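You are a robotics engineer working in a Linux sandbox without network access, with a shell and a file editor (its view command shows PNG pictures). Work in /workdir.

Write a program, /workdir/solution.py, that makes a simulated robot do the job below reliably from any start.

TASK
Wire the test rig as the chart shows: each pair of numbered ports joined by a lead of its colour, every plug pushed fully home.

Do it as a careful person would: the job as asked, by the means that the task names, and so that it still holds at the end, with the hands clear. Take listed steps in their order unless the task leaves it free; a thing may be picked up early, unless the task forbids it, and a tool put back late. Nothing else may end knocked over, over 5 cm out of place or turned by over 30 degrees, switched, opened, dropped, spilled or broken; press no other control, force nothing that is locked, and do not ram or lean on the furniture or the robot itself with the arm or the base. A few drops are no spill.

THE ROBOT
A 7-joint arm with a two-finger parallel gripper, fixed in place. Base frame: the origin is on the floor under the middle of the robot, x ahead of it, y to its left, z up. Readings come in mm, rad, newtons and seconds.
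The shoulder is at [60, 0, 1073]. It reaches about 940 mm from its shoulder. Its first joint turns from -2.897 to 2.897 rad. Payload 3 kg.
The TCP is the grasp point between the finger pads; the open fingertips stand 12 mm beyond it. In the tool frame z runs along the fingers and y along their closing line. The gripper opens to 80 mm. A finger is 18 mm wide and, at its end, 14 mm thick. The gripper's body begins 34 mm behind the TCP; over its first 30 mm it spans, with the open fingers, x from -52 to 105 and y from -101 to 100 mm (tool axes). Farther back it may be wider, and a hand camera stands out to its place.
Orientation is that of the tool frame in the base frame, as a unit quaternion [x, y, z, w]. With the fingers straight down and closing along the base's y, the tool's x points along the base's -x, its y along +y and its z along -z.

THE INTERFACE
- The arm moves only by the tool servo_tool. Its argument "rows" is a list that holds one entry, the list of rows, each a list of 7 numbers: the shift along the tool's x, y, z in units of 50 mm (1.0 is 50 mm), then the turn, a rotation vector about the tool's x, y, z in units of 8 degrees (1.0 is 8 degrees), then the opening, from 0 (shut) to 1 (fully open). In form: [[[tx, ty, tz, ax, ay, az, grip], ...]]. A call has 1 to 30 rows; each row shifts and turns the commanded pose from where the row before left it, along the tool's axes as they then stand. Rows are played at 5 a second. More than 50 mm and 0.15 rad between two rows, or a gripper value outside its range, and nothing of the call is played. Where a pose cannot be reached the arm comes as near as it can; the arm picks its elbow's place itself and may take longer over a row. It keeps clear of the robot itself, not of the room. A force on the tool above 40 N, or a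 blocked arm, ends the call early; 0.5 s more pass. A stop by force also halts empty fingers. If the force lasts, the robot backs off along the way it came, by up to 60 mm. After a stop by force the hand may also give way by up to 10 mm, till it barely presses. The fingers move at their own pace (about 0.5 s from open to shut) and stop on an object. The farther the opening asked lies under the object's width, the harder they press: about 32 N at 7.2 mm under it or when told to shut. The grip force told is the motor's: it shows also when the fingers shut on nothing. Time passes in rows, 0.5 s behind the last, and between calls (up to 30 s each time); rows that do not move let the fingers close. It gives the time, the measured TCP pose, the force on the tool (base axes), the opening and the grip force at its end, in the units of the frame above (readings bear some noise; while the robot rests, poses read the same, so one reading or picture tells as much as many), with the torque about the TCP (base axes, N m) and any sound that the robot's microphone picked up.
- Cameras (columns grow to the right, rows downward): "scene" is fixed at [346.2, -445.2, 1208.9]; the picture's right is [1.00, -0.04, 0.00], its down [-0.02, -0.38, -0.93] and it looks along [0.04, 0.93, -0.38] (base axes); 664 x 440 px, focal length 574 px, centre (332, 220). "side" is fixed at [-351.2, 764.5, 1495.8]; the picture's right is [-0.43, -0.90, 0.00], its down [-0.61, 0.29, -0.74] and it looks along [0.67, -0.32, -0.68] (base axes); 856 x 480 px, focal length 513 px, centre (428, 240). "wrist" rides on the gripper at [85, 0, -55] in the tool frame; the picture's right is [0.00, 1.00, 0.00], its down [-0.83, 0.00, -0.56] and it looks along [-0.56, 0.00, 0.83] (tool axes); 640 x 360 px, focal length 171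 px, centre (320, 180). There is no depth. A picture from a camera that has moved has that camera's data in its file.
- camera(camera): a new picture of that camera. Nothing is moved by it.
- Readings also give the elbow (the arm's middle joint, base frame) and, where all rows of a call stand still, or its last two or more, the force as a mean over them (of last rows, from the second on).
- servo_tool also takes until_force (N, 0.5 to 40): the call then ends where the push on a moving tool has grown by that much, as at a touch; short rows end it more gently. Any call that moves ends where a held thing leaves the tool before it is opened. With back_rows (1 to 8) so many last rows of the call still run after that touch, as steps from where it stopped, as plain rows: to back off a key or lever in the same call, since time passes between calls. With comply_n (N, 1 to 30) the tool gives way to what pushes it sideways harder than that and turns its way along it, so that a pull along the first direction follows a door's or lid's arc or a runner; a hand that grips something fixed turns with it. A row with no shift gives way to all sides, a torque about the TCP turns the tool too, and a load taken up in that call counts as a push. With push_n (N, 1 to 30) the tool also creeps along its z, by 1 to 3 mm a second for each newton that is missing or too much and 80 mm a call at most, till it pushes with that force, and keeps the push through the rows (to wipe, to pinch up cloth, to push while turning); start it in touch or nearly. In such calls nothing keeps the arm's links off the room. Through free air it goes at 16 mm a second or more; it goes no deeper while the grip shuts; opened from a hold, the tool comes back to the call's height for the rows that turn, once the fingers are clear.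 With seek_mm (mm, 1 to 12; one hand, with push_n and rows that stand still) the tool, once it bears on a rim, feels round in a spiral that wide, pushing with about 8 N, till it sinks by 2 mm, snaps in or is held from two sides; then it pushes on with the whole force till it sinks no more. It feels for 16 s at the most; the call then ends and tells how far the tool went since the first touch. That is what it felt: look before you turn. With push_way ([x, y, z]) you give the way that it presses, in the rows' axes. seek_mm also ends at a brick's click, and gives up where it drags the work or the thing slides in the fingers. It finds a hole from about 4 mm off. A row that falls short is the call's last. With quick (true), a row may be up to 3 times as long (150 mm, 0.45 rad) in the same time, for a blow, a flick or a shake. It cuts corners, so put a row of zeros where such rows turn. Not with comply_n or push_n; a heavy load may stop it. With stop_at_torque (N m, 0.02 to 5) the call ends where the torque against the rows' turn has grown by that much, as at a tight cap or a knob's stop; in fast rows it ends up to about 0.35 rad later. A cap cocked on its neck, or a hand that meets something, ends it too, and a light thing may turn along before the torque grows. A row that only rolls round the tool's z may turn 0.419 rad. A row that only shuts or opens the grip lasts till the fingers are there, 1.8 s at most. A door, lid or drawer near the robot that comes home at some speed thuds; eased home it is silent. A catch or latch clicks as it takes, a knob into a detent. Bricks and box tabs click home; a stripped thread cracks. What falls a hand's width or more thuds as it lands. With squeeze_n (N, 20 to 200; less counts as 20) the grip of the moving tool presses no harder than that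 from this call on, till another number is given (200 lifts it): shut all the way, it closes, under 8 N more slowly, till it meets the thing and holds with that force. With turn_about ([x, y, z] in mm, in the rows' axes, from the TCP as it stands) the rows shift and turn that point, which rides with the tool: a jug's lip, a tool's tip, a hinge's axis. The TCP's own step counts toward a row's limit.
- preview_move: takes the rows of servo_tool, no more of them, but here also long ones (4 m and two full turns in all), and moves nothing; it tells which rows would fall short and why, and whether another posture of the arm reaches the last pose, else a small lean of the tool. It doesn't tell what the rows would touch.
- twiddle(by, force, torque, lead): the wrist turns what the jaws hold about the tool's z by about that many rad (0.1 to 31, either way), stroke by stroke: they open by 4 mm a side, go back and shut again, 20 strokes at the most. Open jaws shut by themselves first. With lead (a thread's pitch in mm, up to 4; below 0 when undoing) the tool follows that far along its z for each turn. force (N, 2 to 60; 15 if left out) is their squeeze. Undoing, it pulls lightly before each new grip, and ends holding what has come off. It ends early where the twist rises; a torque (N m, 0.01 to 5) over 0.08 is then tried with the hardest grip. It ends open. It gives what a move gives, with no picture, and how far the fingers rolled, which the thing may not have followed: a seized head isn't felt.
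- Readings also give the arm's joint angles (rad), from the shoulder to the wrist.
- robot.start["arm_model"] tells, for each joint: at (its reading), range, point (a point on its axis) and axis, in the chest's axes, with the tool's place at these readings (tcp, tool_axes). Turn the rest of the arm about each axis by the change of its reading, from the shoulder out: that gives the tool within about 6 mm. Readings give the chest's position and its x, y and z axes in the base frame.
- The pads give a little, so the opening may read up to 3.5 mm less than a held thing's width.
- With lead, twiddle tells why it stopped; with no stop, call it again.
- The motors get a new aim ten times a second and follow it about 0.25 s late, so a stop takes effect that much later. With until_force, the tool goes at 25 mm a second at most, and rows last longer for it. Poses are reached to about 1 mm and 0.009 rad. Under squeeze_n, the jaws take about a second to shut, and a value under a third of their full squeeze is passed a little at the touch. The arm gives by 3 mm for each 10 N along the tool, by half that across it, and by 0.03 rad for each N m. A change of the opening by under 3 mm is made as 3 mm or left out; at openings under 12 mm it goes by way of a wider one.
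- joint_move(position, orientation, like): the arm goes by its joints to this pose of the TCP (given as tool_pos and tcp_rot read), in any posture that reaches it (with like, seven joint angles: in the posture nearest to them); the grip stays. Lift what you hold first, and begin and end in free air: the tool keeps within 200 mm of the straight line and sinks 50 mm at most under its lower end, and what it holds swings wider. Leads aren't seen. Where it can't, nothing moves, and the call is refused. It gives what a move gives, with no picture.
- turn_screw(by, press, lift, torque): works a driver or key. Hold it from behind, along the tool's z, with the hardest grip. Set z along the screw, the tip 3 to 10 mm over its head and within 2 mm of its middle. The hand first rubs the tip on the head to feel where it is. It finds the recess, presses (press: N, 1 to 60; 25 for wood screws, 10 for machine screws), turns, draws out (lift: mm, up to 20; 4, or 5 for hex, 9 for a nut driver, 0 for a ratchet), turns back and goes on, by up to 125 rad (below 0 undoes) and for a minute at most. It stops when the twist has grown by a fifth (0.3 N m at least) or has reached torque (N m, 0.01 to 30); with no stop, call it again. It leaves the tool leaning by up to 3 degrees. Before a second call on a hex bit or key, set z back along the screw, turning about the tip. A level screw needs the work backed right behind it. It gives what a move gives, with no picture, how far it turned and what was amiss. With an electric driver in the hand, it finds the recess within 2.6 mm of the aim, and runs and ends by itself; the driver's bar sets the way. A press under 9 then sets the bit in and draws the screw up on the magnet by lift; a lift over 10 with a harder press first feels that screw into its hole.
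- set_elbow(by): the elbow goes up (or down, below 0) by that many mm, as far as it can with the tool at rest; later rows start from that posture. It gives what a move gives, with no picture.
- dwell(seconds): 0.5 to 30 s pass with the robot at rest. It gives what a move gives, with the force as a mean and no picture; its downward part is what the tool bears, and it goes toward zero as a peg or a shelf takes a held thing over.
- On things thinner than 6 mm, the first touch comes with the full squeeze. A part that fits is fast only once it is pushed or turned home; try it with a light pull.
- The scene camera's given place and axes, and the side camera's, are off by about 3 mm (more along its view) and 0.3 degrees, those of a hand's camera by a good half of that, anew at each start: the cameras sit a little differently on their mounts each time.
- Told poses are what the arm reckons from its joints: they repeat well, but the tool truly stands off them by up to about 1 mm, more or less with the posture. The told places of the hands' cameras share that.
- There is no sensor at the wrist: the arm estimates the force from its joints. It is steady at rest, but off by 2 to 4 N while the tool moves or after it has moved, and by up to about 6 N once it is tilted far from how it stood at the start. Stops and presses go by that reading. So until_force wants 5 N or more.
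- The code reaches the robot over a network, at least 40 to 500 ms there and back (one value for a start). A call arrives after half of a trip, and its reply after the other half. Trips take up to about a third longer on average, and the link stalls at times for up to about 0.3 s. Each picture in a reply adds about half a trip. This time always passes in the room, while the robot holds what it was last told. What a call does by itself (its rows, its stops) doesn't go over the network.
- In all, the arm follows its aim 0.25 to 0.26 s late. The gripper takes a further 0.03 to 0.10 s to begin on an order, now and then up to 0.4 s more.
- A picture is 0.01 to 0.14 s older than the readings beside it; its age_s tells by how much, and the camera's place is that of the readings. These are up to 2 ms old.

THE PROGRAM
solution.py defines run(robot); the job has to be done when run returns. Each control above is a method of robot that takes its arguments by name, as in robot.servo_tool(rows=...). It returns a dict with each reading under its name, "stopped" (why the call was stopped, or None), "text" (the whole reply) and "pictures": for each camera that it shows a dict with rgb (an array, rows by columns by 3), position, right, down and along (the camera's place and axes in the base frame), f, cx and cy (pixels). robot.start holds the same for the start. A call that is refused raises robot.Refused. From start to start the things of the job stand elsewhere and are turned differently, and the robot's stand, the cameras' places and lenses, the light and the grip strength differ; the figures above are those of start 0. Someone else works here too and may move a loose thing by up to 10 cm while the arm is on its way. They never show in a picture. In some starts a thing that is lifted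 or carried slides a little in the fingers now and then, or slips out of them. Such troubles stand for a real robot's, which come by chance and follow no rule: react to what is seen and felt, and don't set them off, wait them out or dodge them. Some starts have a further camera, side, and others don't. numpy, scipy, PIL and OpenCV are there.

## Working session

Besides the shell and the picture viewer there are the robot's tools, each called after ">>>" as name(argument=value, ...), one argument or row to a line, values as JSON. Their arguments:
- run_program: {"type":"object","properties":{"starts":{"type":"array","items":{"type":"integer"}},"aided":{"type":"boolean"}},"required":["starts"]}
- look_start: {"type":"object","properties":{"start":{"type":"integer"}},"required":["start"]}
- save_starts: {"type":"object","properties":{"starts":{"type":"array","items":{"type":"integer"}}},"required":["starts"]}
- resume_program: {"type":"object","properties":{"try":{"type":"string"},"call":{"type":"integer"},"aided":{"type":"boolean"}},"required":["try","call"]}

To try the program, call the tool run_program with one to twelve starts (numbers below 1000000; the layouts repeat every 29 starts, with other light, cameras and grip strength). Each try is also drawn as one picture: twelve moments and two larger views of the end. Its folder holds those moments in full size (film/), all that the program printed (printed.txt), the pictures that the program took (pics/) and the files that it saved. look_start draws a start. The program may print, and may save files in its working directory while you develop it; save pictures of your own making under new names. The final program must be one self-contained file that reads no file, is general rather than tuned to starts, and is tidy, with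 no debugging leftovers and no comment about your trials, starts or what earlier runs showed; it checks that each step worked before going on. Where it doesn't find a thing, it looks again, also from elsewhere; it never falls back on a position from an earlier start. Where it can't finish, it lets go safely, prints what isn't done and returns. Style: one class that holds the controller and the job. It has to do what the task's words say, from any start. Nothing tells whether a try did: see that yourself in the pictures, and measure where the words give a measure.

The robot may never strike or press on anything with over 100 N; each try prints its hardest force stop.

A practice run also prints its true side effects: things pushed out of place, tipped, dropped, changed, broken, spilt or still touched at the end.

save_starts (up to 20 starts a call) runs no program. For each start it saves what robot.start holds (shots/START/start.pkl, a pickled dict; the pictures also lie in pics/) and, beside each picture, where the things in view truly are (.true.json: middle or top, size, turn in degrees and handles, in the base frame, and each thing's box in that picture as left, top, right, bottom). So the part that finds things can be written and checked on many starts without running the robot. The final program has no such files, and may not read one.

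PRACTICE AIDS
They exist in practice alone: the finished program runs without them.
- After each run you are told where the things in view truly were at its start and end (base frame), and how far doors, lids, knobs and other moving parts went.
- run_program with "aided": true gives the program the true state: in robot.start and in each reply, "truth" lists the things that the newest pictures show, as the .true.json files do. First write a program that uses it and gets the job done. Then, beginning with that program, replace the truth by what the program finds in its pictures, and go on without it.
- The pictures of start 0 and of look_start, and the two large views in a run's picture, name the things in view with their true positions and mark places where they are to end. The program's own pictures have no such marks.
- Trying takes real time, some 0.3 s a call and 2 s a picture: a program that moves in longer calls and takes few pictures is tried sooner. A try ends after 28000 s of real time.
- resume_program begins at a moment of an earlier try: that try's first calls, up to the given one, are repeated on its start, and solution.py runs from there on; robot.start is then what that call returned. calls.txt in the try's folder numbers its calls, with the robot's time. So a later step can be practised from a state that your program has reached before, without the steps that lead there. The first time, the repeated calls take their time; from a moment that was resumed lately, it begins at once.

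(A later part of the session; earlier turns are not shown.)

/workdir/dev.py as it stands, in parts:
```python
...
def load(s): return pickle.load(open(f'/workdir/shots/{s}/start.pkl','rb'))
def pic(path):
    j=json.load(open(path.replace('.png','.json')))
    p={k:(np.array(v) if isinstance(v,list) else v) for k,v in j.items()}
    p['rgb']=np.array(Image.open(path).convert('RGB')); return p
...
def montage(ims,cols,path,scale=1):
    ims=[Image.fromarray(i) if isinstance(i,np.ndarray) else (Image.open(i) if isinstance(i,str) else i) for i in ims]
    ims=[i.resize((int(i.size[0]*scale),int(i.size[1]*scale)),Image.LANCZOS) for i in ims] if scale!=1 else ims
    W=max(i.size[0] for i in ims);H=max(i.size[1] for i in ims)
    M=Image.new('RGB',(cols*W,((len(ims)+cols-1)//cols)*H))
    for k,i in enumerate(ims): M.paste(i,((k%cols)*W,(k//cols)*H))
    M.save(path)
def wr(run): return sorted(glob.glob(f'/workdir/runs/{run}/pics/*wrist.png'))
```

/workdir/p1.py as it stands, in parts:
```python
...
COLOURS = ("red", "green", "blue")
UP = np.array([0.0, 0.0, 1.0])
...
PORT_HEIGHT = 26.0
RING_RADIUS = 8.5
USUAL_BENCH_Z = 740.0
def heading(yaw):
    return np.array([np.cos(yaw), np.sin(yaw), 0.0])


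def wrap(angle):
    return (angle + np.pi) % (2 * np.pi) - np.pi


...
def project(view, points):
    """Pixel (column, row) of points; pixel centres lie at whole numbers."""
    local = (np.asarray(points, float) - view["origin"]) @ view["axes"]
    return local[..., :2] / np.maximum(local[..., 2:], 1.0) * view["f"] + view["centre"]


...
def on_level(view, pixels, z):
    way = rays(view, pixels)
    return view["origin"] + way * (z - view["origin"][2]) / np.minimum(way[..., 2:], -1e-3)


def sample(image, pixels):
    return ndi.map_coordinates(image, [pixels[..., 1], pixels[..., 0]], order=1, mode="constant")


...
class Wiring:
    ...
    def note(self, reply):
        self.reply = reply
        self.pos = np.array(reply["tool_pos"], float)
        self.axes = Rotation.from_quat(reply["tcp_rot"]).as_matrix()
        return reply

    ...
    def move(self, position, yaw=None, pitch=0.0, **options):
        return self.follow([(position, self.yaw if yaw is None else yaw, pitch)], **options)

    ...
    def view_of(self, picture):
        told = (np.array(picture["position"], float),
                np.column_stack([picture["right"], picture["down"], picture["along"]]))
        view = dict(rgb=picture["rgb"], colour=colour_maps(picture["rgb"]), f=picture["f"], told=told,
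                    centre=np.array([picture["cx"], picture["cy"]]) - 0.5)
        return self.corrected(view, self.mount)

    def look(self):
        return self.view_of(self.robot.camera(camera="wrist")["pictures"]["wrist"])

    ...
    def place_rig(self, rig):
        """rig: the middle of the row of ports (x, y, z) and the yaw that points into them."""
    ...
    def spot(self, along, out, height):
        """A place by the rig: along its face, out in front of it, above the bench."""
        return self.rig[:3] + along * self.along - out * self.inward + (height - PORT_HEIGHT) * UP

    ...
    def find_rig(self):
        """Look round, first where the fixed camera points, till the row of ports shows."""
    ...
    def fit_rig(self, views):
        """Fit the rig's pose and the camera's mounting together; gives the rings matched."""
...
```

View /workdir/v/a.png

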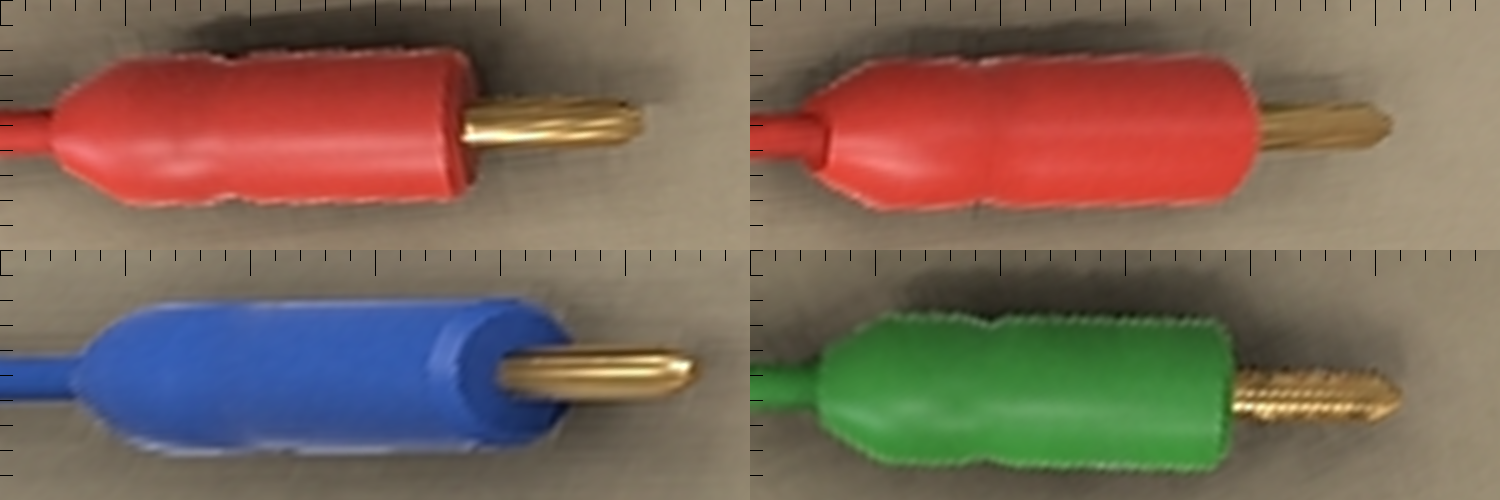

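```bash
cd /workdir; cat > p2.py <<'E'
from p1 import *
# The plug (mm), along its axis from the middle of its body.
FRONT, TIP, TAIL, PLUG_RADIUS = 16.0, 30.0, -16.0, 6.0
_ROUND = np.linspace(0, 2 * np.pi, 24, endpoint=False)
SKIN = np.array([(x, r * np.cos(a), r * np.sin(a))
                 for x, r in ((FRONT, 5.2), (15, 6), (-11, 6), (TAIL, 3)) for a in _ROUND])

def plug_axes(pose):
    """pose: the body's middle (x, y, z), the yaw and the rise of the pin."""
    c, s = np.cos(pose[4]), np.sin(pose[4])
    level = heading(pose[3])
    return np.column_stack([c * level + s * UP, heading(pose[3] + np.pi / 2), c * UP - s * level])

def on_plug(pose, local):
    return pose[:3] + np.asarray(local, float) @ plug_axes(pose).T

def on_axis(pose, x):
    return pose[:3] + np.asarray(x, float)[..., None] * plug_axes(pose)[:, 0]

def outline(view, pose, count=40):
    """Points of the body's silhouette: on the plug, in the picture, and their normals."""
    pixels = project(view, on_plug(pose, SKIN))
    hull = cv2.convexHull(pixels.astype(np.float32), returnPoints=False).ravel()
    hull = np.r_[hull, hull[0]]
    sides = np.diff(pixels[hull], axis=0)
    lengths = np.hypot(*sides.T) + 1e-9
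    run = np.r_[0, np.cumsum(lengths)]
    at = (np.arange(count) + 0.5) / count * run[-1]
    side = np.searchsorted(run, at) - 1
    part = ((at - run[side]) / lengths[side])[:, None]
    local = SKIN[hull[side]] * (1 - part) + SKIN[hull[side + 1]] * part
    points = pixels[hull[side]] + part * sides[side]
    normals = sides[side, ::-1] * [1, -1] / lengths[side, None]
    normals *= np.sign(((points - points.mean(0)) * normals).sum())
    keep = local[:, 0] > TAIL + 1
    return local[keep], points[keep], normals[keep]

def pixels_per_mm(view, point):
    return view["f"] / max((point - view["origin"]) @ view["axes"][:, 2], 20.0)

def masks(view):
    if "mask" not in view:
        view["mask"] = np.clip((view["colour"] - np.array([0.33,0.17,0.15])[:,None,None]) / 0.16 + 0.5, 0, 1)
        view["chroma"] = view["colour"] * (view["rgb"].max(-1) + 12.0)
    return view["mask"]

def shape_score(view, colour, pose, shifts=np.zeros((1, 2))):
    """How well a plug at this pose, shifted in the picture, explains the colours there (up to 1)."""
    mask = masks(view)
    _, points, normals = outline(view, pose)
    margin = max(1.3 * pixels_per_mm(view, pose[:3]), 1.0) * normals
    read = lambda image, pixels: sample(image, pixels + shifts[:, None])
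    own, other = mask[colour], view.setdefault(("other", colour), None)
    if other is None:
        other = view["other", colour] = np.maximum(own, 0.7 * mask.max(0))
    inside = read(other, np.r_[points - margin, project(view, on_axis(pose, np.linspace(-12, 10, 8)))]).mean(1)
    core = read(own, project(view, on_axis(pose, np.linspace(-12, 10, 8)))).mean(1)
    outside = read(own, points + margin).mean(1)
    cord = read(other, project(view, on_axis(pose, [TAIL - 2, TAIL - 5]))).mean(1)
    pin = read(own, project(view, on_axis(pose, [TIP - 7, TIP - 4, TIP - 1]))).mean(1)
    return 1 - 1.5 * (1 - inside) - 0.7 * outside - 0.15 * (1 - cord) - 0.15 * pin - np.maximum(0.6 - core, 0)

def pin_score(view, pose):
    """How much the place of the pin stands out, as brass does, from the ground beside it."""
    centres = on_axis(pose, np.linspace(TIP - 8, TIP - 1.5, 6))
    across = np.cross(plug_axes(pose)[:, 0], pose[:3] - view["origin"])
    across /= np.linalg.norm(across) + 1e-9
    if "brass" not in view:
        r, g, b = np.moveaxis(view["rgb"].astype(np.float32), -1, 0)
        view["brass"] = np.minimum(r, g) - b + 0.5 * np.minimum(r - g, 0)
    lines = sample(view["brass"], project(view, centres + np.array([-5, -1, 0, 1, 5])[:, None, None] * across))
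    return np.median(lines[1:4].max(0) - np.maximum(lines[0], lines[4]))

def edges(view, colour, pose, reach):
    """Where the body's colour ends near its silhouette: plug points, normals, pixels found."""
    masks(view)
    local, points, normals = outline(view, pose, 60)
    steps = np.arange(-reach - 1.5, reach + 1.51, 0.25)
    line = points[:, None] + steps[:, None] * normals[:, None]
    chroma, own = sample(view["chroma"][colour], line), sample(view["mask"][colour], line)
    fall = ndi.gaussian_filter1d(chroma[:, 4:-8] - chroma[:, 8:-4], 1.5, axis=1)
    fall *= np.clip(own[:, :-12] - own[:, 12:], 0, 0.5) * np.exp(-0.3 * (steps[6:-6] / reach) ** 2)
    peak = fall.argmax(1)
    good = (fall.max(1) > 2.5) & (peak > 0) & (peak < fall.shape[1] - 1)
    return local[good], normals[good], (points + steps[6:-6][peak, None] * normals)[good]

def fit_plug(views, colour, pose, sigma):
    """Fit the body's silhouette in the views; sigma tells how firmly each number of pose holds."""
    start = pose = np.array(pose, float)
    for reach_mm in (3.0, 2.0, 1.5):
        found = [edges(view, colour, pose, max(1.5, reach_mm * pixels_per_mm(view, pose[:3]))) for view in views]
        def misfit(x):
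            errors = [((project(view, on_plug(x, local)) - pixels) * normals).sum(1) / 0.8
                      for view, (local, normals, pixels) in zip(views, found)]
            return np.concatenate(errors), (x - start) / sigma
        for _ in range(4):
            errors, prior = misfit(pose)
            slope = np.column_stack([(misfit(pose + 1e-4 * e)[0] - errors) / 1e-4 for e in np.eye(5)])
            weight = 1 / np.sqrt(1 + (errors / 0.7) ** 2)
            pose = pose - np.linalg.lstsq(np.vstack([slope * weight[:, None], np.diag(1 / np.array(sigma))]),
                                          np.r_[errors * weight, prior], rcond=None)[0]
    return pose

def plugs_in(w, view, within=None, slant=1.25):
    """Plugs lying on the bench in one view: dicts of colour, pose and score."""
    level = w.bench + PLUG_RADIUS
    eye = view["origin"]
    rows, cols = np.mgrid[:view["rgb"].shape[0], :view["rgb"].shape[1]]
    ground = on_level(view, np.stack([cols, rows], -1), level)
    along, out = (ground - w.rig[:3]) @ w.along, (w.rig[:3] - ground) @ w.inward
    usable = ((np.linalg.norm(ground[..., :2] - eye[:2], axis=-1) < slant * (eye[2] - level))
              & (np.abs(along) < 590) & (out < 450) & (out > -170) & ((out > 2) | (np.abs(along) > 245)))
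    if within is not None:
        usable &= np.linalg.norm(ground[..., :2] - within[0][:2], axis=-1) < within[1]
    mm = np.maximum((ground - eye) @ view["axes"][:, 2], 1) / view["f"]
    grid = np.stack(np.mgrid[-3:4, -3:4], -1).reshape(-1, 2)
    found = []
    for colour, mask in enumerate(masks(view)):
        depth = cv2.distanceTransform((mask > 0.5).astype(np.uint8), cv2.DIST_L2, 5) * mm * usable
        seeds = []
        for row, col in sorted(zip(*np.nonzero((depth > 4.2) & (depth == ndi.maximum_filter(depth, 3)))), key=lambda p: -depth[p]):
            if depth[row, col] < 16 and all(np.linalg.norm(ground[row, col] - s) > 9 for s in seeds):
                seeds.append(ground[row, col])
        for seed in seeds:
            shifts = grid * 2.2 * pixels_per_mm(view, seed)
            yaws = np.arange(24) * np.pi / 12
            scores = np.array([shape_score(view, colour, np.r_[seed, yaw, 0], shifts) for yaw in yaws])
            best = scores.max(1).argmax()
            if scores.max() < 0.4:
                continue
            opposite = (best + np.array([11, 12, 13])) % 24
            for k in (best, opposite[scores[opposite].max(1).argmax()]):
                middle = on_level(view, project(view, seed) + shifts[scores[k].argmax()], level)
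                pose = fit_plug([view], colour, np.r_[middle, yaws[k], 0], (5, 5, 0.3, 0.3, 0.02))
                shape, pin = shape_score(view, colour, pose)[0], pin_score(view, pose)
                found.append(dict(colour=colour, pose=pose, shape=shape, pin=pin, score=shape + np.clip(pin, 0, 20) / 100))
    kept = []
    for plug in sorted(found, key=lambda p: -p["score"]):
        if all(k["colour"] != plug["colour"] or body_gap(k["pose"], plug["pose"]) > 8 for k in kept):
            kept.append(plug)
    return kept

def body_gap(a, b):
    x = np.linspace(-11, 11, 7)
    return np.linalg.norm(on_axis(a, x)[:, None, :2] - on_axis(b, x)[:, :2], axis=-1).min()
E
cat > t2.py <<'E'
from dev import *
import p1,p2,time
from p2 import *
def truth(s):
    T={}
    for f in glob.glob(f'shots/{s%29}/pics/*.true.json'):
        for t in json.load(open(f))['things']: T[(t['name'],tuple(t['centre']))]=t
    return [(COLOURS.index(k[0].split()[0]),np.array(k[1])) for k in T if 'plug' in k[0]]
def draw(v,plugs,sc=2):
    im=cv2.resize(v['rgb'],None,fx=sc,fy=sc,interpolation=cv2.INTER_CUBIC)
    for p in plugs:
        _,pts,_=outline(v,p['pose'])
        for q in (pts+.5)*sc: cv2.circle(im,(int(q[0]),int(q[1])),0,(255,255,255),1)
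        q=(project(v,on_axis(p['pose'],[0,TIP]))+.5)*sc
        cv2.circle(im,tuple(q[1].astype(int).tolist()),2,(0,255,255),1)
        cv2.putText(im,f"{p['shape']:.2f} {p['pin']:.0f}",(int(q[0,0])-30,int(q[0,1])-18),0,.45,(0,0,0),1,cv2.LINE_AA)
    return im
if __name__=='__main__':
  ims=[]
  for s in [0,2,4,6,9,12,14,19]:
    w=Wiring.__new__(Wiring);rig,w.mount=pickle.load(open(f'runs/005_start{s}/cal.pkl','rb'));w.place_rig(rig)
    T=truth(s);t0=time.time();E=[]
    for k,f in enumerate(wr(f'005_start{s}')[9:14]):
        v=w.view_of(pic(f));P=plugs_in(w,v)
        for p in P:
            c=on_axis(p['pose'],7);e=min([(np.linalg.norm(c-t[1]),*(c-t[1])) for t in T if t[0]==p['colour']])
            E.append((round(p['shape'],2),round(float(p['pin'])),round(e[0],1) if e[0]<15 else None))
        if (s,k) in ((2,3),(6,3),(14,0),(19,3),(12,1),(4,3)):ims.append(draw(v,P)[:420,150:1100])
    print(s,round(time.time()-t0,1),' '.join(f'{a}/{b}/{c}' for a,b,c in sorted(E,key=lambda e:e[0])))
  montage(ims,2,'v/a.png')
E
python3 t2.py
```

```text
0 1.6 0.77/24/2.0 0.84/23/None 0.84/20/None 0.87/19/1.0 0.87/17/1.2 0.88/21/5.1 0.88/19/4.6 0.89/37/1.9 0.89/34/2.0 0.92/15/None 0.93/20/0.7 0.94/25/None 0.94/19/2.3 0.94/16/4.5 0.94/15/4.8 0.95/29/None 0.95/19/0.6 0.95/13/None 0.95/11/2.6 0.96/12/1.7 0.96/32/3.2 0.96/40/2.5 0.97/13/1.8 0.97/31/2.6 0.97/35/2.5 0.97/34/3.2 0.97/34/2.2 0.98/29/2.4 0.98/28/1.0 0.98/19/None 0.98/18/None 0.98/13/2.3 0.99/13/1.8 0.99/12/1.6 0.99/25/2.1 0.99/19/1.6 0.99/18/1.5
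2 1.7 0.49/0/None 0.5/0/None 0.54/0/None 0.58/0/None 0.6/12/1.1 0.61/10/1.1 0.63/-4/None 0.71/11/None 0.72/12/4.2 0.75/12/None 0.76/14/4.1 0.79/19/None 0.8/21/None 0.8/17/None 0.81/29/0.4 0.81/17/1.2 0.84/29/None 0.84/19/None 0.85/23/1.8 0.86/26/1.0 0.86/32/1.0 0.86/21/1.5 0.86/14/2.3 0.87/1/0.8 0.87/24/None 0.87/18/1.8 0.89/19/1.1 0.91/14/2.2 0.93/26/1.9 0.93/25/0.7 0.94/22/1.2 0.94/22/2.1 0.94/22/1.1 0.95/18/1.3 0.96/24/1.5 0.97/21/1.2 0.98/20/1.3 1.0/18/1.4 1.0/29/0.8
4 1.5 0.42/0/0.3 0.44/-6/None 0.53/-8/None 0.54/17/None 0.57/-4/None 0.59/39/None 0.64/38/None 0.7/26/None 0.72/29/None 0.81/27/4.1 0.83/20/4.1 0.84/27/3.8 0.85/28/3.0 0.89/35/1.9 0.9/28/None 0.9/26/2.7 0.91/16/2.8 0.93/37/2.0 0.93/35/None 0.93/20/1.7 0.93/17/2.9 0.93/16/1.2 0.93/16/0.7 0.94/33/1.7 0.94/28/1.9 0.94/31/1.9 0.94/19/1.9 0.94/17/None 0.96/24/1.1 0.98/20/None 0.98/18/1.1 0.98/17/1.1 0.98/31/1.2 0.98/32/None 0.99/20/1.0 0.99/18/0.8 0.99/25/1.4 1.0/31/1.1
6 1.8 0.45/0/None 0.53/0/1.4 0.62/26/0.9 0.63/0/1.2 0.64/25/1.1 0.67/13/None 0.71/7/3.2 0.73/15/None 0.74/30/None 0.77/13/0.7 0.8/22/None 0.82/6/3.2 0.85/-1/None 0.85/16/None 0.85/8/4.5 0.87/21/None 0.87/15/3.8 0.88/13/None 0.89/11/1.0 0.91/15/1.0 0.93/24/1.1 0.93/12/1.6 0.94/8/1.7 0.95/15/1.3 0.95/7/1.7 0.96/15/1.1 0.96/14/1.8 0.96/27/1.3 0.96/18/2.0 0.97/7/1.0 0.97/19/1.2 0.98/26/1.3 0.99/13/1.1 0.99/19/1.3 0.99/7/1.6 1.0/11/1.0
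9 1.2 0.68/19/4.7 0.73/17/None 0.77/21/None 0.79/25/3.9 0.81/25/5.1 0.81/20/1.4 0.81/19/4.1 0.82/6/1.9 0.84/20/None 0.85/21/2.7 0.85/11/None 0.85/7/1.8 0.86/19/None 0.86/18/1.4 0.87/28/None 0.89/23/None 0.9/31/3.3 0.9/32/2.4 0.9/-4/None 0.91/35/1.8 0.91/27/1.6 0.91/20/1.6 0.93/4/0.9 0.95/9/1.9 0.95/15/1.3 0.96/24/1.4 0.97/5/1.7 0.97/31/1.6 0.97/16/1.5 0.97/6/1.1 0.98/6/2.5 0.98/11/1.6
12 1.3 0.53/21/None 0.57/20/None 0.75/24/4.3 0.76/23/5.0 0.77/22/3.4 0.81/23/2.5 0.81/20/3.9 0.83/31/1.6 0.83/20/1.7 0.84/32/2.4 0.88/29/1.2 0.88/21/2.0 0.9/34/1.4 0.92/23/None 0.92/20/1.8 0.92/16/2.3 0.93/34/2.2 0.93/17/2.9 0.93/17/None 0.93/12/None 0.94/27/None 0.95/26/None 0.96/27/1.3 0.97/31/1.9 0.97/26/None 0.98/18/1.8 0.98/30/1.5 0.98/18/1.2 0.99/16/1.9 0.99/33/1.5 0.99/7/1.6 1.0/18/1.8
14 1.5 0.7/19/3.5 0.73/24/3.7 0.79/19/None 0.79/19/None 0.79/9/None 0.8/19/None 0.8/31/2.0 0.82/16/3.9 0.84/42/None 0.84/24/3.4 0.85/35/2.6 0.86/25/2.0 0.87/30/None 0.87/42/None 0.87/31/3.4 0.88/20/3.1 0.9/15/3.0 0.93/21/None 0.93/24/2.9 0.93/20/4.0 0.94/3/2.3 0.94/14/None 0.94/14/3.1 0.94/13/2.6 0.95/20/2.4 0.95/29/2.8 0.96/24/2.2 0.96/60/2.2 0.97/1/1.8 0.98/19/2.0 0.98/36/2.1 0.98/35/2.6 0.98/3/2.3 0.99/21/2.1 1.0/23/2.6
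19 1.4 0.57/15/None 0.65/15/None 0.66/20/3.0 0.66/19/3.5 0.69/13/None 0.72/32/None 0.73/28/None 0.75/31/None 0.82/12/5.3 0.83/34/0.3 0.84/41/0.7 0.85/33/0.4 0.85/18/0.6 0.85/15/1.5 0.85/14/2.1 0.85/10/4.0 0.87/15/None 0.89/13/0.5 0.92/35/1.3 0.92/23/1.6 0.92/25/1.7 0.92/14/1.1 0.93/13/1.8 0.95/36/0.5 0.95/31/1.0 0.95/25/1.2 0.97/19/0.4 0.97/27/1.2 0.98/10/0.7 0.99/28/0.4 0.99/18/0.5 1.0/26/0.6 1.0/21/1.2
```

View /workdir/v/a.png

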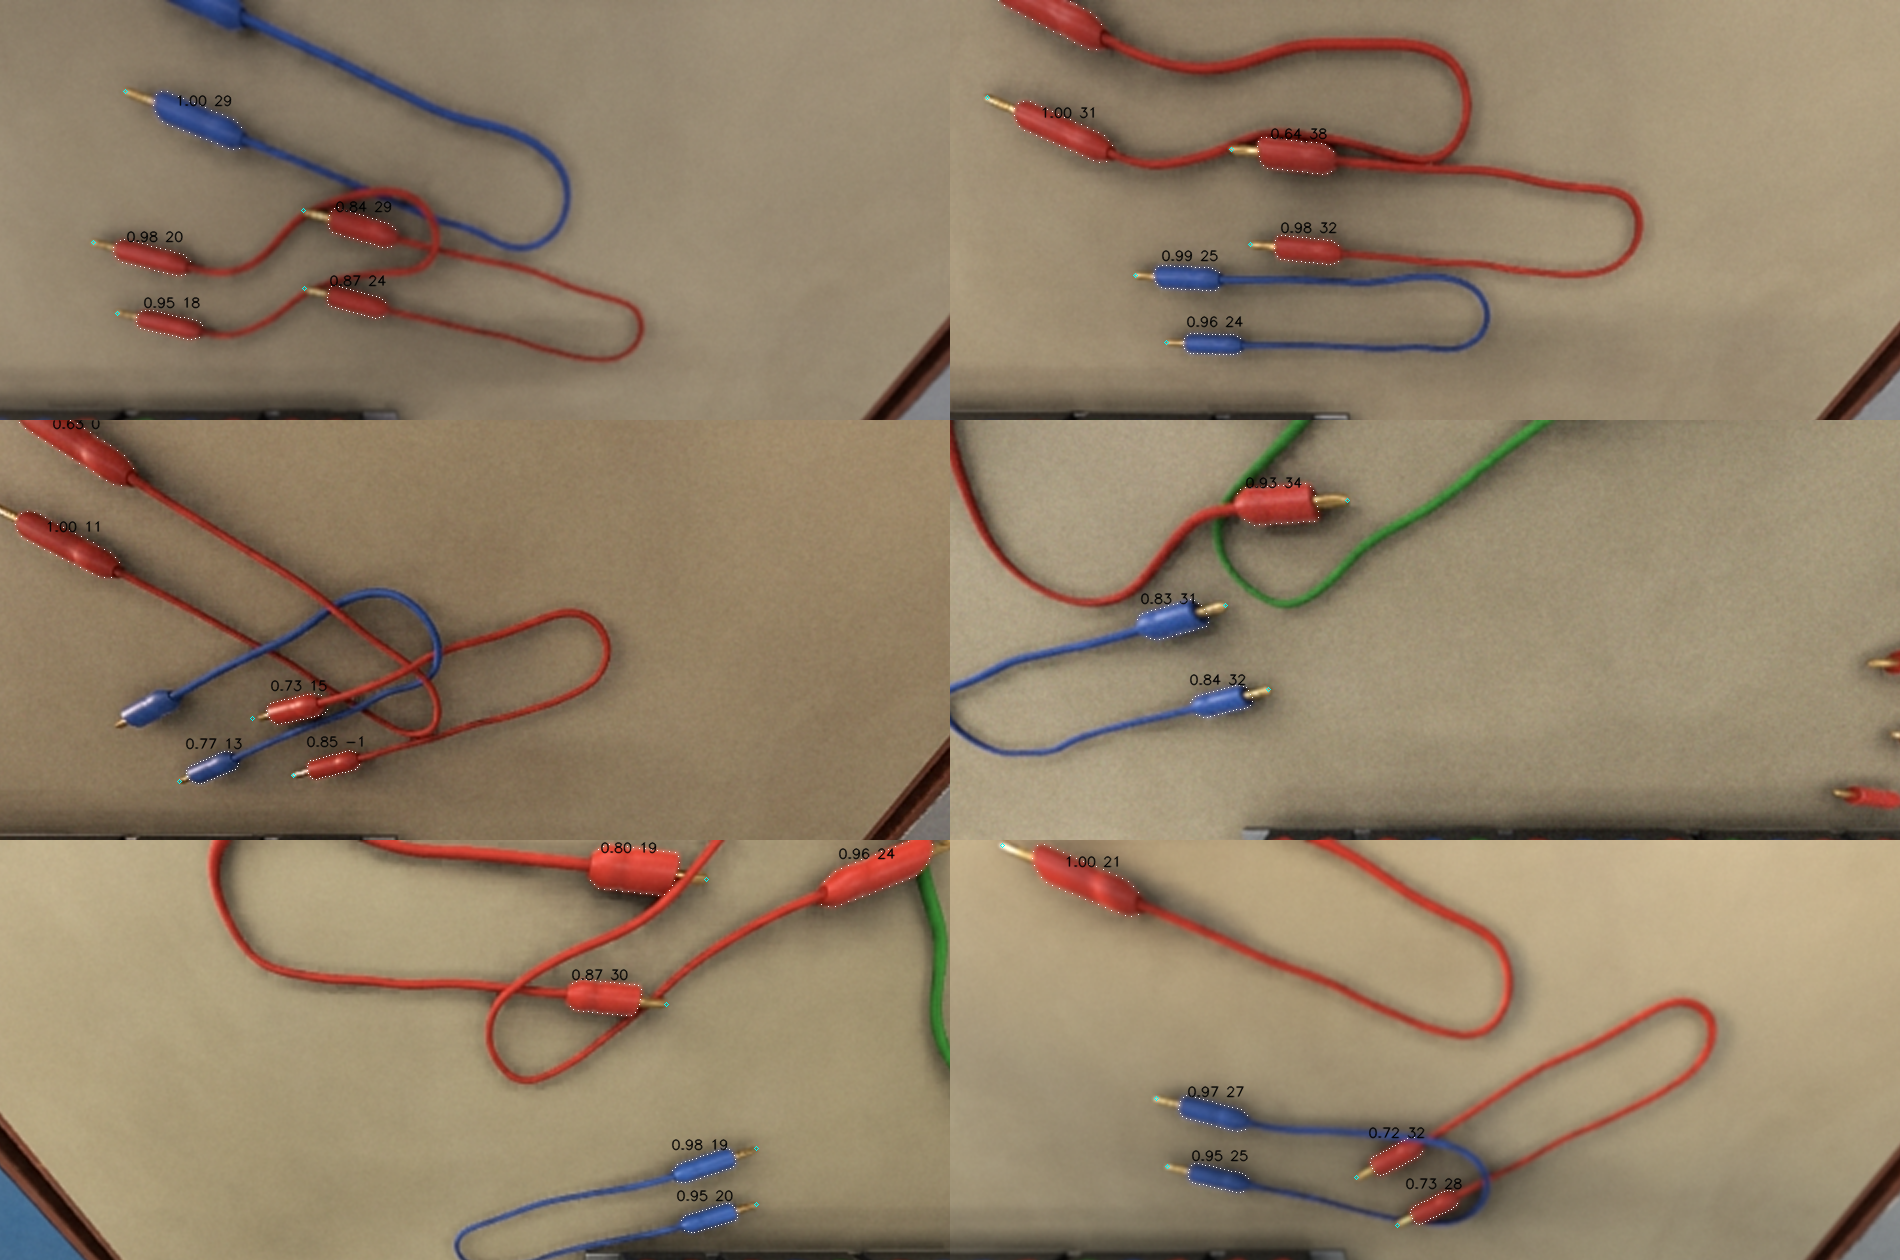

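```bash
cd /workdir; cat > t1.py <<'E'
from dev import *
from p2 import *
w=Wiring.__new__(Wiring);rig,w.mount=pickle.load(open('runs/005_start0/cal.pkl','rb'));w.place_rig(rig)
out=[]
def warp(v,o,a,b,A,B,s=.125):
    X,Y=np.meshgrid(np.arange(*A,s),np.arange(*B,s));uv=project(v,o+X[...,None]*a+Y[...,None]*b).astype(np.float32)
    im=cv2.remap(v['rgb'],uv[...,0],uv[...,1],cv2.INTER_CUBIC)
    for k in range(int(A[0]),int(A[1])):
        if k%10==0: x=int((k-A[0])/s);cv2.line(im,(x,0),(x,10),(0,255,255),1);cv2.putText(im,str(k),(x,22),0,.4,(0,255,255))
    for k in range(int(B[0]),int(B[1])):
        if k%5==0: y=int((k-B[0])/s);cv2.line(im,(0,y),(10,y),(0,255,255),1);cv2.putText(im,str(k),(12,y+4),0,.4,(0,255,255))
    return im
v=w.view_of(pic('runs/002_start0/pics/020_wrist.png'))
out.append(warp(v,w.spot(0,0,0),w.along,-UP,(-70,70),(-65,5),.2))
F=wr('005_start0')
for i,A in ((7,(130,270)),(5,(-270,-130)),(3,(130,270)),(3,(-270,-130)),(8,(130,270))):
  v=w.view_of(pic(F[i]));out.append(warp(v,w.spot(0,0,48),w.along,-w.inward,A,(-80,10),.2))
montage(out,2,'v/a.png')
E
python3 t1.py
```

```text
(no output)
```

View /workdir/v/a.png

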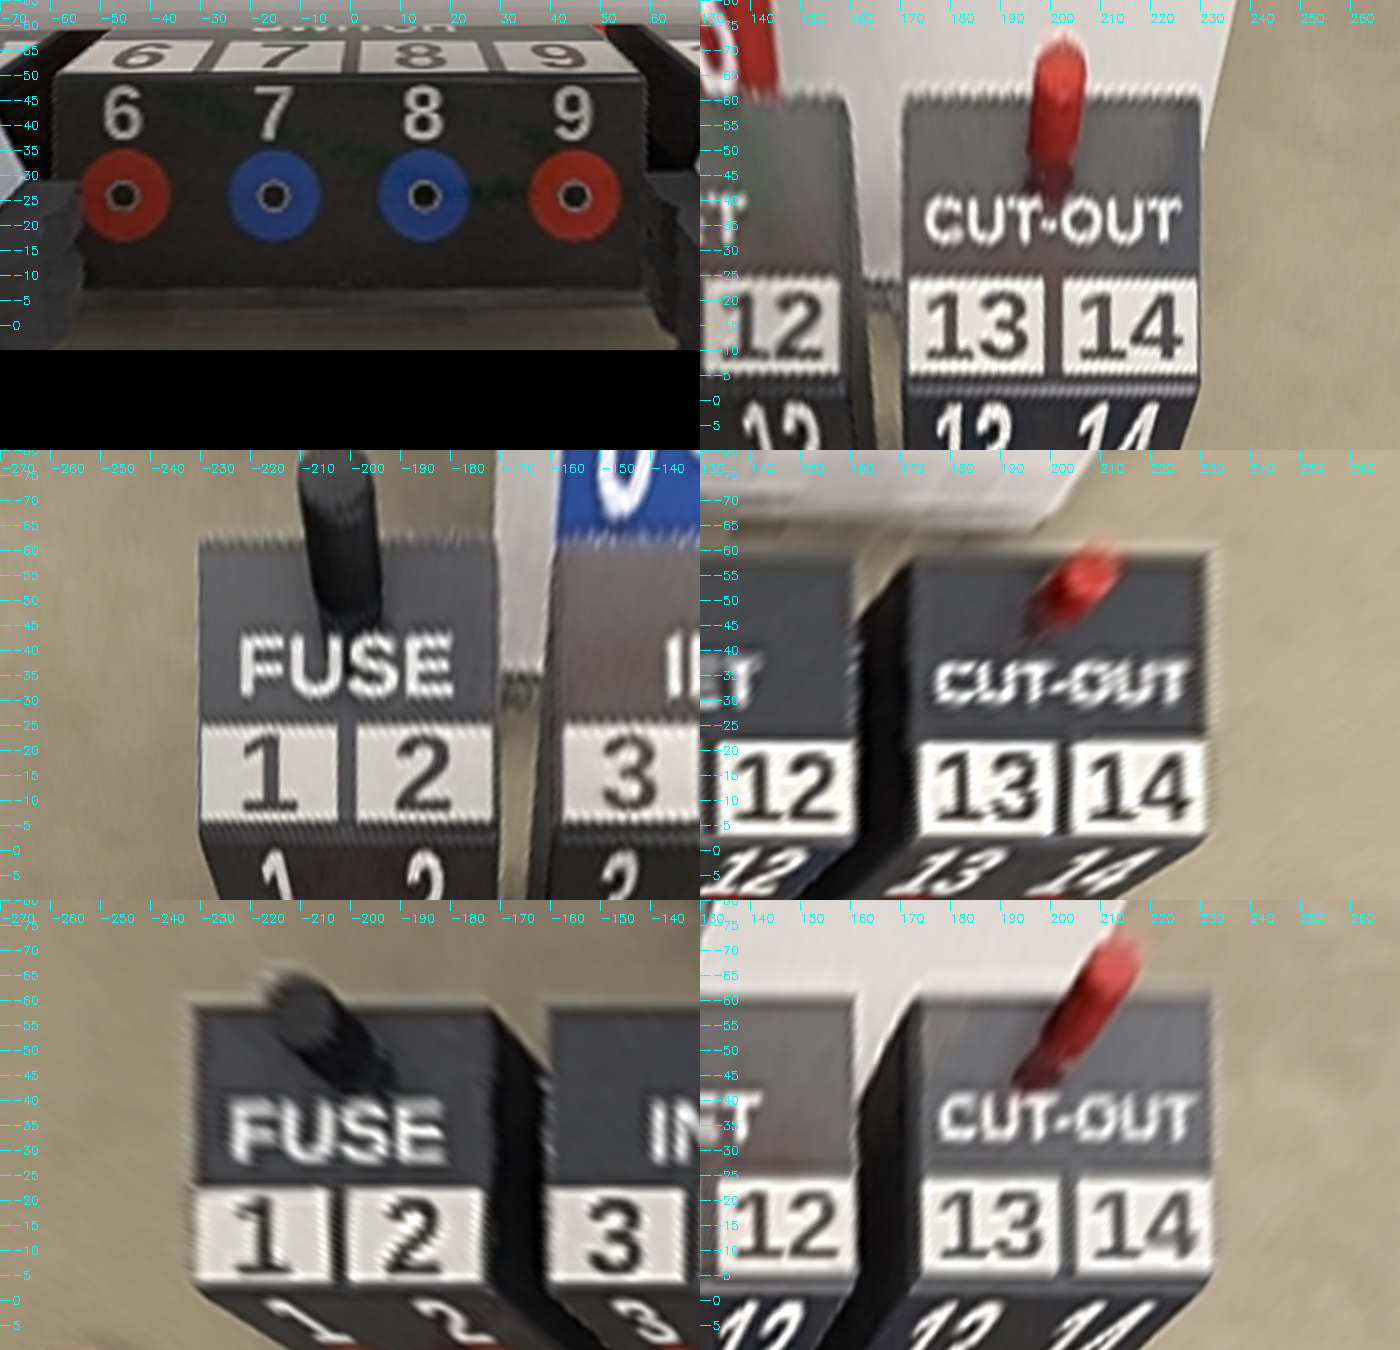

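```bash
cd /workdir; sed -i 's/RING_RADIUS = 8.5/RING_RADIUS = 9.0/; s/^        print("fit".*$//; /print("stopped"/d' p1.py; (cat p1.py; sed 1d p2.py) > solution.py; cat >> solution.py <<'E'

def run(robot):
    L=open('log.txt','w')
    def log(*a): print(*a,file=L,flush=True)
    w=Wiring(robot)
    assert w.find_rig()
    views=[]
    for k,(al,out,h,yaw,pitch) in enumerate([(0,100,200,0,-0.5),(-120,90,70,-0.7,0),(-60,20,110,0,0.35),(120,90,70,0.7,0),(60,70,70,0,0)]):
        w.move(w.spot(al,out,h),w.facing+yaw,pitch);views.append(w.look())
        if k==0:w.fit_rig(views)
    w.fit_rig(views);log(w.rig,w.mount)
    for yaw,out in ((np.pi/2,80),(np.pi/2,50),(np.pi,70)):
        w.move(w.spot(0,out,70),w.facing+yaw)
        w.move(w.spot(0,out,28),step=10)
        w.move(w.spot(0,out,6),step=2,until_force=6);log('probe',yaw,out,w.pos[2],w.reply['stopped'],w.reply['force'])
        w.move(w.spot(0,out,70))
    w.move(w.spot(-250,120,150),w.facing,0.3);v=w.look()
    P=[p for p in plugs_in(w,v) if p['colour']==0 and p['shape']>.65]
    P.sort(key=lambda p:(p['pose'][:3]-w.rig[:3])@w.along+2*max(0,100-(w.rig[:3]-p['pose'][:3])@w.inward))
    pose=P[0]['pose'];log(P)
    b=np.arctan2(pose[1],pose[0]);yaw=b+wrap(pose[3]-b-np.radians(45))+np.radians(45)
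    w.opening=24
    w.move(pose[:3]+60*UP,yaw);v2=w.look();log(np.degrees(yaw-b),w.reply['joint angles'],w.reply['elbow'],w.pos-w.aim)
    pose=fit_plug([v,v2],0,pose,(5,5,3,.3,.1));log(pose)
    yaw+=wrap(pose[3]-yaw)
    w.move(pose[:3]+20*UP,yaw,step=15);w.move(pose[:3]+8*UP,step=4,until_force=7)
    w.opening=0;w.move(w.aim);log(w.reply['opening'],w.pos);w.look()
    g=w.aim.copy()
    for h in (80,160,240,300,360):
        w.move(g+h*UP,step=20);w.look();robot.camera(camera='scene')
    w.move(w.spot(40,200,370),w.facing,step=20);w.look();robot.camera(camera='scene')
    robot.dwell(seconds=1.5);w.look()
    w.move(w.spot(40,200,320),step=10);w.look();robot.camera(camera='scene')
    w.move(w.spot(-30,190,250),step=15);w.look();robot.camera(camera='scene')
    w.move(w.spot(-145,60,70),step=15);w.look();robot.camera(camera='scene')
    w.move(w.spot(-145,40,34),step=15);w.look()
    w.move(w.spot(-145,34,34),step=15);w.look()
    o=w.note(robot.servo_tool(rows=[[[0,0,0,0,0,0,0]]*5],push_n=28,seek_mm=4,push_way=[-1,0,0]));log(o['stopped'],w.pos-w.ports[2]);w.look()
    w.aim,w.aim_axes=w.pos.copy(),w.axes.copy()
    robot.servo_tool(rows=[[[0,0,0,0,0,0,.23]]]);w.opening=18.4;w.look()
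    w.move(w.aim+50*UP);w.move(w.spot(-50,100,150),w.facing,0.3);w.look()
E
```

```text
(no output)
```

>>> run_program(
  starts=[6,2,19],
)

```text
start 6: the program ran to its end; ended at 103 s after 72 calls; force stops 0; side effects: none; picture: runs/006_start6/film.png
truly, at the start (base frame, mm): red lead middle [215.0, 651.0, 745.0]; red plug middle [213.0, 549.0, 746.0], turned 10.0 degrees; red plug middle [254.0, 554.0, 746.0], turned 13.0 degrees; red lead middle [501.0, 225.0, 743.0]; red plug middle [457.0, 318.0, 746.0], turned 22.0 degrees; red plug middle [498.0, 328.0, 746.0], turned -170.0 degrees; blue lead middle [229.0, 663.0, 746.0]; blue plug middle [315.0, 605.0, 746.0], turned -50.0 degrees; blue plug middle [330.0, 644.0, 746.0], turned 60.0 degrees; green lead middle [330.0, 395.0, 743.0]; green plug middle [251.0, 461.0, 746.0], turned 165.0 degrees; green plug middle [284.0, 487.0, 746.0], turned 113.0 degrees; blue lead middle [609.0, 279.0, 743.0]; blue plug middle [558.0, 368.0, 746.0], turned 137.0 degrees; blue plug middle [598.0, 381.0, 746.0], turned 123.0 degrees; red lead middle [177.0, 725.0, 745.0]
truly, at the end (base frame, mm): red lead middle [245.0, 651.0, 746.0]; red plug middle [234.0, 550.0, 746.0], turned -9.0 degrees; red plug middle [273.0, 558.0, 746.0], turned 18.0 degrees; red lead middle [501.0, 225.0, 743.0]; red plug middle [457.0, 318.0, 746.0], turned 22.0 degrees; red plug middle [498.0, 328.0, 746.0], turned -170.0 degrees; blue lead middle [241.0, 684.0, 745.0]; blue plug middle [315.0, 608.0, 746.0], turned 53.0 degrees; blue plug middle [332.0, 646.0, 746.0], turned 52.0 degrees; green lead middle [330.0, 395.0, 743.0]; green plug middle [251.0, 461.0, 746.0], turned 178.0 degrees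; green plug middle [284.0, 487.0, 746.0], turned 132.0 degrees; blue lead middle [609.0, 279.0, 743.0]; blue plug middle [558.0, 368.0, 746.0], turned 137.0 degrees; blue plug middle [598.0, 381.0, 746.0], turned 123.0 degrees; red lead middle [356.0, 521.0, 745.0]

start 2: the program ran to its end; ended at 85 s after 72 calls; force stops 0; side effects: none; picture: runs/006_start2/film.png
truly, at the start (base frame, mm): red lead middle [240.0, 595.0, 744.0]; red plug middle [298.0, 528.0, 746.0], turned 54.0 degrees; red plug middle [335.0, 548.0, 746.0], turned -174.0 degrees; red lead middle [629.0, 275.0, 743.0]; red plug middle [532.0, 272.0, 746.0], turned -129.0 degrees; red plug middle [540.0, 313.0, 746.0], turned 91.0 degrees; blue lead middle [158.0, 608.0, 743.0]; blue plug middle [178.0, 507.0, 746.0], turned 134.0 degrees; blue plug middle [217.0, 524.0, 746.0], turned 137.0 degrees; green lead middle [429.0, 362.0, 743.0]; green plug middle [327.0, 376.0, 746.0], turned -162.0 degrees; green plug middle [341.0, 415.0, 746.0], turned 146.0 degrees; blue lead middle [792.0, 251.0, 743.0]; blue plug middle [692.0, 275.0, 746.0], turned -124.0 degrees; blue plug middle [710.0, 313.0, 746.0], turned 171.0 degrees; red lead middle [176.0, 697.0, 743.0]
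truly, at the end (base frame, mm): red lead middle [254.0, 652.0, 764.0]; red plug middle [168.0, 667.0, 746.0], turned -114.0 degrees; red plug middle [158.0, 640.0, 747.0], turned -150.0 degrees; red lead middle [629.0, 275.0, 743.0]; red plug middle [532.0, 272.0, 746.0], turned -129.0 degrees; red plug middle [540.0, 313.0, 746.0], turned 91.0 degrees; blue lead middle [158.0, 608.0, 743.0]; blue plug middle [178.0, 507.0, 746.0], turned 134.0 degrees; blue plug middle [217.0, 524.0, 746.0], turned 103.0 degrees; green lead middle [429.0, 362.0, 743.0]; green plug middle [327.0, 376.0, 746.0], turned -162.0 degrees; green plug middle [341.0, 415.0, 746.0], turned 146.0 degrees; blue lead middle [792.0, 251.0, 743.0]; blue plug middle [692.0, 275.0, 746.0], turned -124.0 degrees; blue plug middle [710.0, 313.0, 746.0], turned 171.0 degrees; red lead middle [277.0, 464.0, 757.0]

start 19: the program ran to its end; ended at 98 s after 72 calls; force stops 0; side effects: none; picture: runs/006_start19/film.png
truly, at the start (base frame, mm): red lead middle [112.0, 550.0, 743.0]; red plug middle [133.0, 450.0, 746.0], turned 70.0 degrees; red plug middle [171.0, 466.0, 746.0], turned 82.0 degrees; red lead middle [582.0, 151.0, 743.0]; red plug middle [485.0, 183.0, 746.0], turned 108.0 degrees; red plug middle [506.0, 219.0, 746.0], turned 118.0 degrees; blue lead middle [194.0, 636.0, 745.0]; blue plug middle [228.0, 541.0, 746.0], turned 123.0 degrees; blue plug middle [265.0, 561.0, 746.0], turned 55.0 degrees; green lead middle [388.0, 223.0, 743.0]; green plug middle [304.0, 282.0, 746.0], turned 170.0 degrees; green plug middle [334.0, 311.0, 746.0], turned 118.0 degrees; blue lead middle [546.0, 249.0, 743.0]; blue plug middle [445.0, 268.0, 746.0],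 turned -174.0 degrees; blue plug middle [462.0, 307.0, 746.0], turned 172.0 degrees; red lead middle [89.0, 676.0, 743.0]
truly, at the end (base frame, mm): red lead middle [112.0, 550.0, 743.0]; red plug middle [133.0, 450.0, 746.0], turned 70.0 degrees; red plug middle [171.0, 466.0, 746.0], turned 82.0 degrees; red lead middle [582.0, 151.0, 743.0]; red plug middle [485.0, 183.0, 746.0], turned 108.0 degrees; red plug middle [506.0, 219.0, 746.0], turned 118.0 degrees; blue lead middle [60.0, 669.0, 743.0]; blue plug middle [143.0, 635.0, 746.0], turned -90.0 degrees; blue plug middle [174.0, 683.0, 746.0], turned -94.0 degrees; green lead middle [388.0, 223.0, 743.0]; green plug middle [304.0, 282.0, 746.0], turned 170.0 degrees; green plug middle [334.0, 311.0, 746.0], turned 118.0 degrees; blue lead middle [546.0, 249.0, 743.0]; blue plug middle [445.0, 268.0, 746.0], turned -174.0 degrees; blue plug middle [462.0, 307.0, 746.0], turned 172.0 degrees; red lead middle [245.0, 427.0, 759.0]
```

```bash
cd /workdir; for d in runs/006*; do find $d -name log.txt | xargs grep -v "colour\|^ " | cut -c1-250; done; python3 -c "
from dev import *
f=sorted(glob.glob('runs/006_start6/pics/*scene.png'))[1:];montage([Image.open(x).crop((150,0,600,440)) for x in f]+[Image.open(wr('006_start6')[-1]).crop((100,0,550,360))],4,'v/a.png')
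"
```

```text
[434.87579022 474.97719108 766.36826831   0.78654446] [ 1.95911584e+00  2.54994620e+00  1.30230054e+00 -2.47053468e-04
probe 1.5707963267948966 80 755.5 stopped in row 9: the force on the tool changed by as much as was asked; the commanded pose now lies on the row's line, as far along as the tool got [1.2, -1.4, 0.8]
probe 1.5707963267948966 50 755.8 stopped in row 8: the force on the tool changed by as much as was asked; the commanded pose now lies on the row's line, as far along as the tool got [1.4, -2.3, 3.2]
probe 3.141592653589793 70 752.3 stopped in row 11: the force on the tool changed by as much as was asked; the commanded pose now lies on the row's line, as far along as the tool got [0.1, 0.1, 0.5]
-90.10090731962462 [1.124, 0.689, 0.281, 1.827, -0.288, 0.668, 1.841] [153.0, 246.1, 1265.9] [ 0.6654465   0.18482616 -0.75242331]
[ 1.74012523e+02  6.32740905e+02  7.46419965e+02  6.01393079e+00
11.0 [174.5 632.8 755.7]
stopped in row 5: it sank and bears again, or is held from two sides; the commanded pose is now the measured one [-11.12784396 -11.19007663   7.83173169]
[471.01114304 509.600564   766.5917117    0.79080473] [ 5.99988817e-02  1.98379342e+00 -6.47121561e-02  6.26684878e-04
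probe 1.5707963267948966 80 755.2 stopped in row 9: the force on the tool changed by as much as was asked; the commanded pose now lies on the row's line, as far along as the tool got [-0.6, -1.3, 2.7]
probe 1.5707963267948966 50 755.8 stopped in row 9: the force on the tool changed by as much as was asked; the commanded pose now lies on the row's line, as far along as the tool got [-0.4, -0.7, 1.5]
probe 3.141592653589793 70 752.5 stopped in row 11: the force on the tool changed by as much as was asked; the commanded pose now lies on the row's line, as far along as the tool got [-2.2, -1.0, 2.6]
-132.7269427575174 [1.826, 0.696, -0.504, 1.904, 0.529, 0.675, 2.073] [34.0, 260.0, 1269.0] [ 0.77635554  0.35402616 -0.37936414]
[ 2.01853600e+02  6.04634591e+02  7.49165900e+02  5.29284515e+00
10.7 [201.6 605.1 758.5]
stopped in row 5: it sank and bears again, or is held from two sides; the commanded pose is now the measured one [-11.4278226   -9.57521305  10.0082883 ]
[469.03447305 581.42650942 766.53417503   0.78743499] [ 2.09564085e+00  6.07925073e-01 -1.36049135e+00  8.88919016e-04
probe 1.5707963267948966 80 756.2 stopped in row 9: the force on the tool changed by as much as was asked; the commanded pose now lies on the row's line, as far along as the tool got [0.7, 0.8, -0.1]
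probe 1.5707963267948966 50 755.9 stopped in row 9: the force on the tool changed by as much as was asked; the commanded pose now lies on the row's line, as far along as the tool got [1.0, 2.1, 1.6]
probe 3.141592653589793 70 752.4 stopped in row 11: the force on the tool changed by as much as was asked; the commanded pose now lies on the row's line, as far along as the tool got [-0.4, 0.0, 0.0]
-103.94357923688347 [1.449, 0.803, -0.182, 1.592, 0.182, 0.766, 1.794] [109.1, 280.1, 1233.9] [-0.0061861   0.39921738 -0.24131067]
[ 2.48661871e+02  6.65960410e+02  7.50854976e+02  5.77812025e+00
10.8 [248.5 666.  758.4]
None [-21.79536585 -20.84794341   8.36582497]
```

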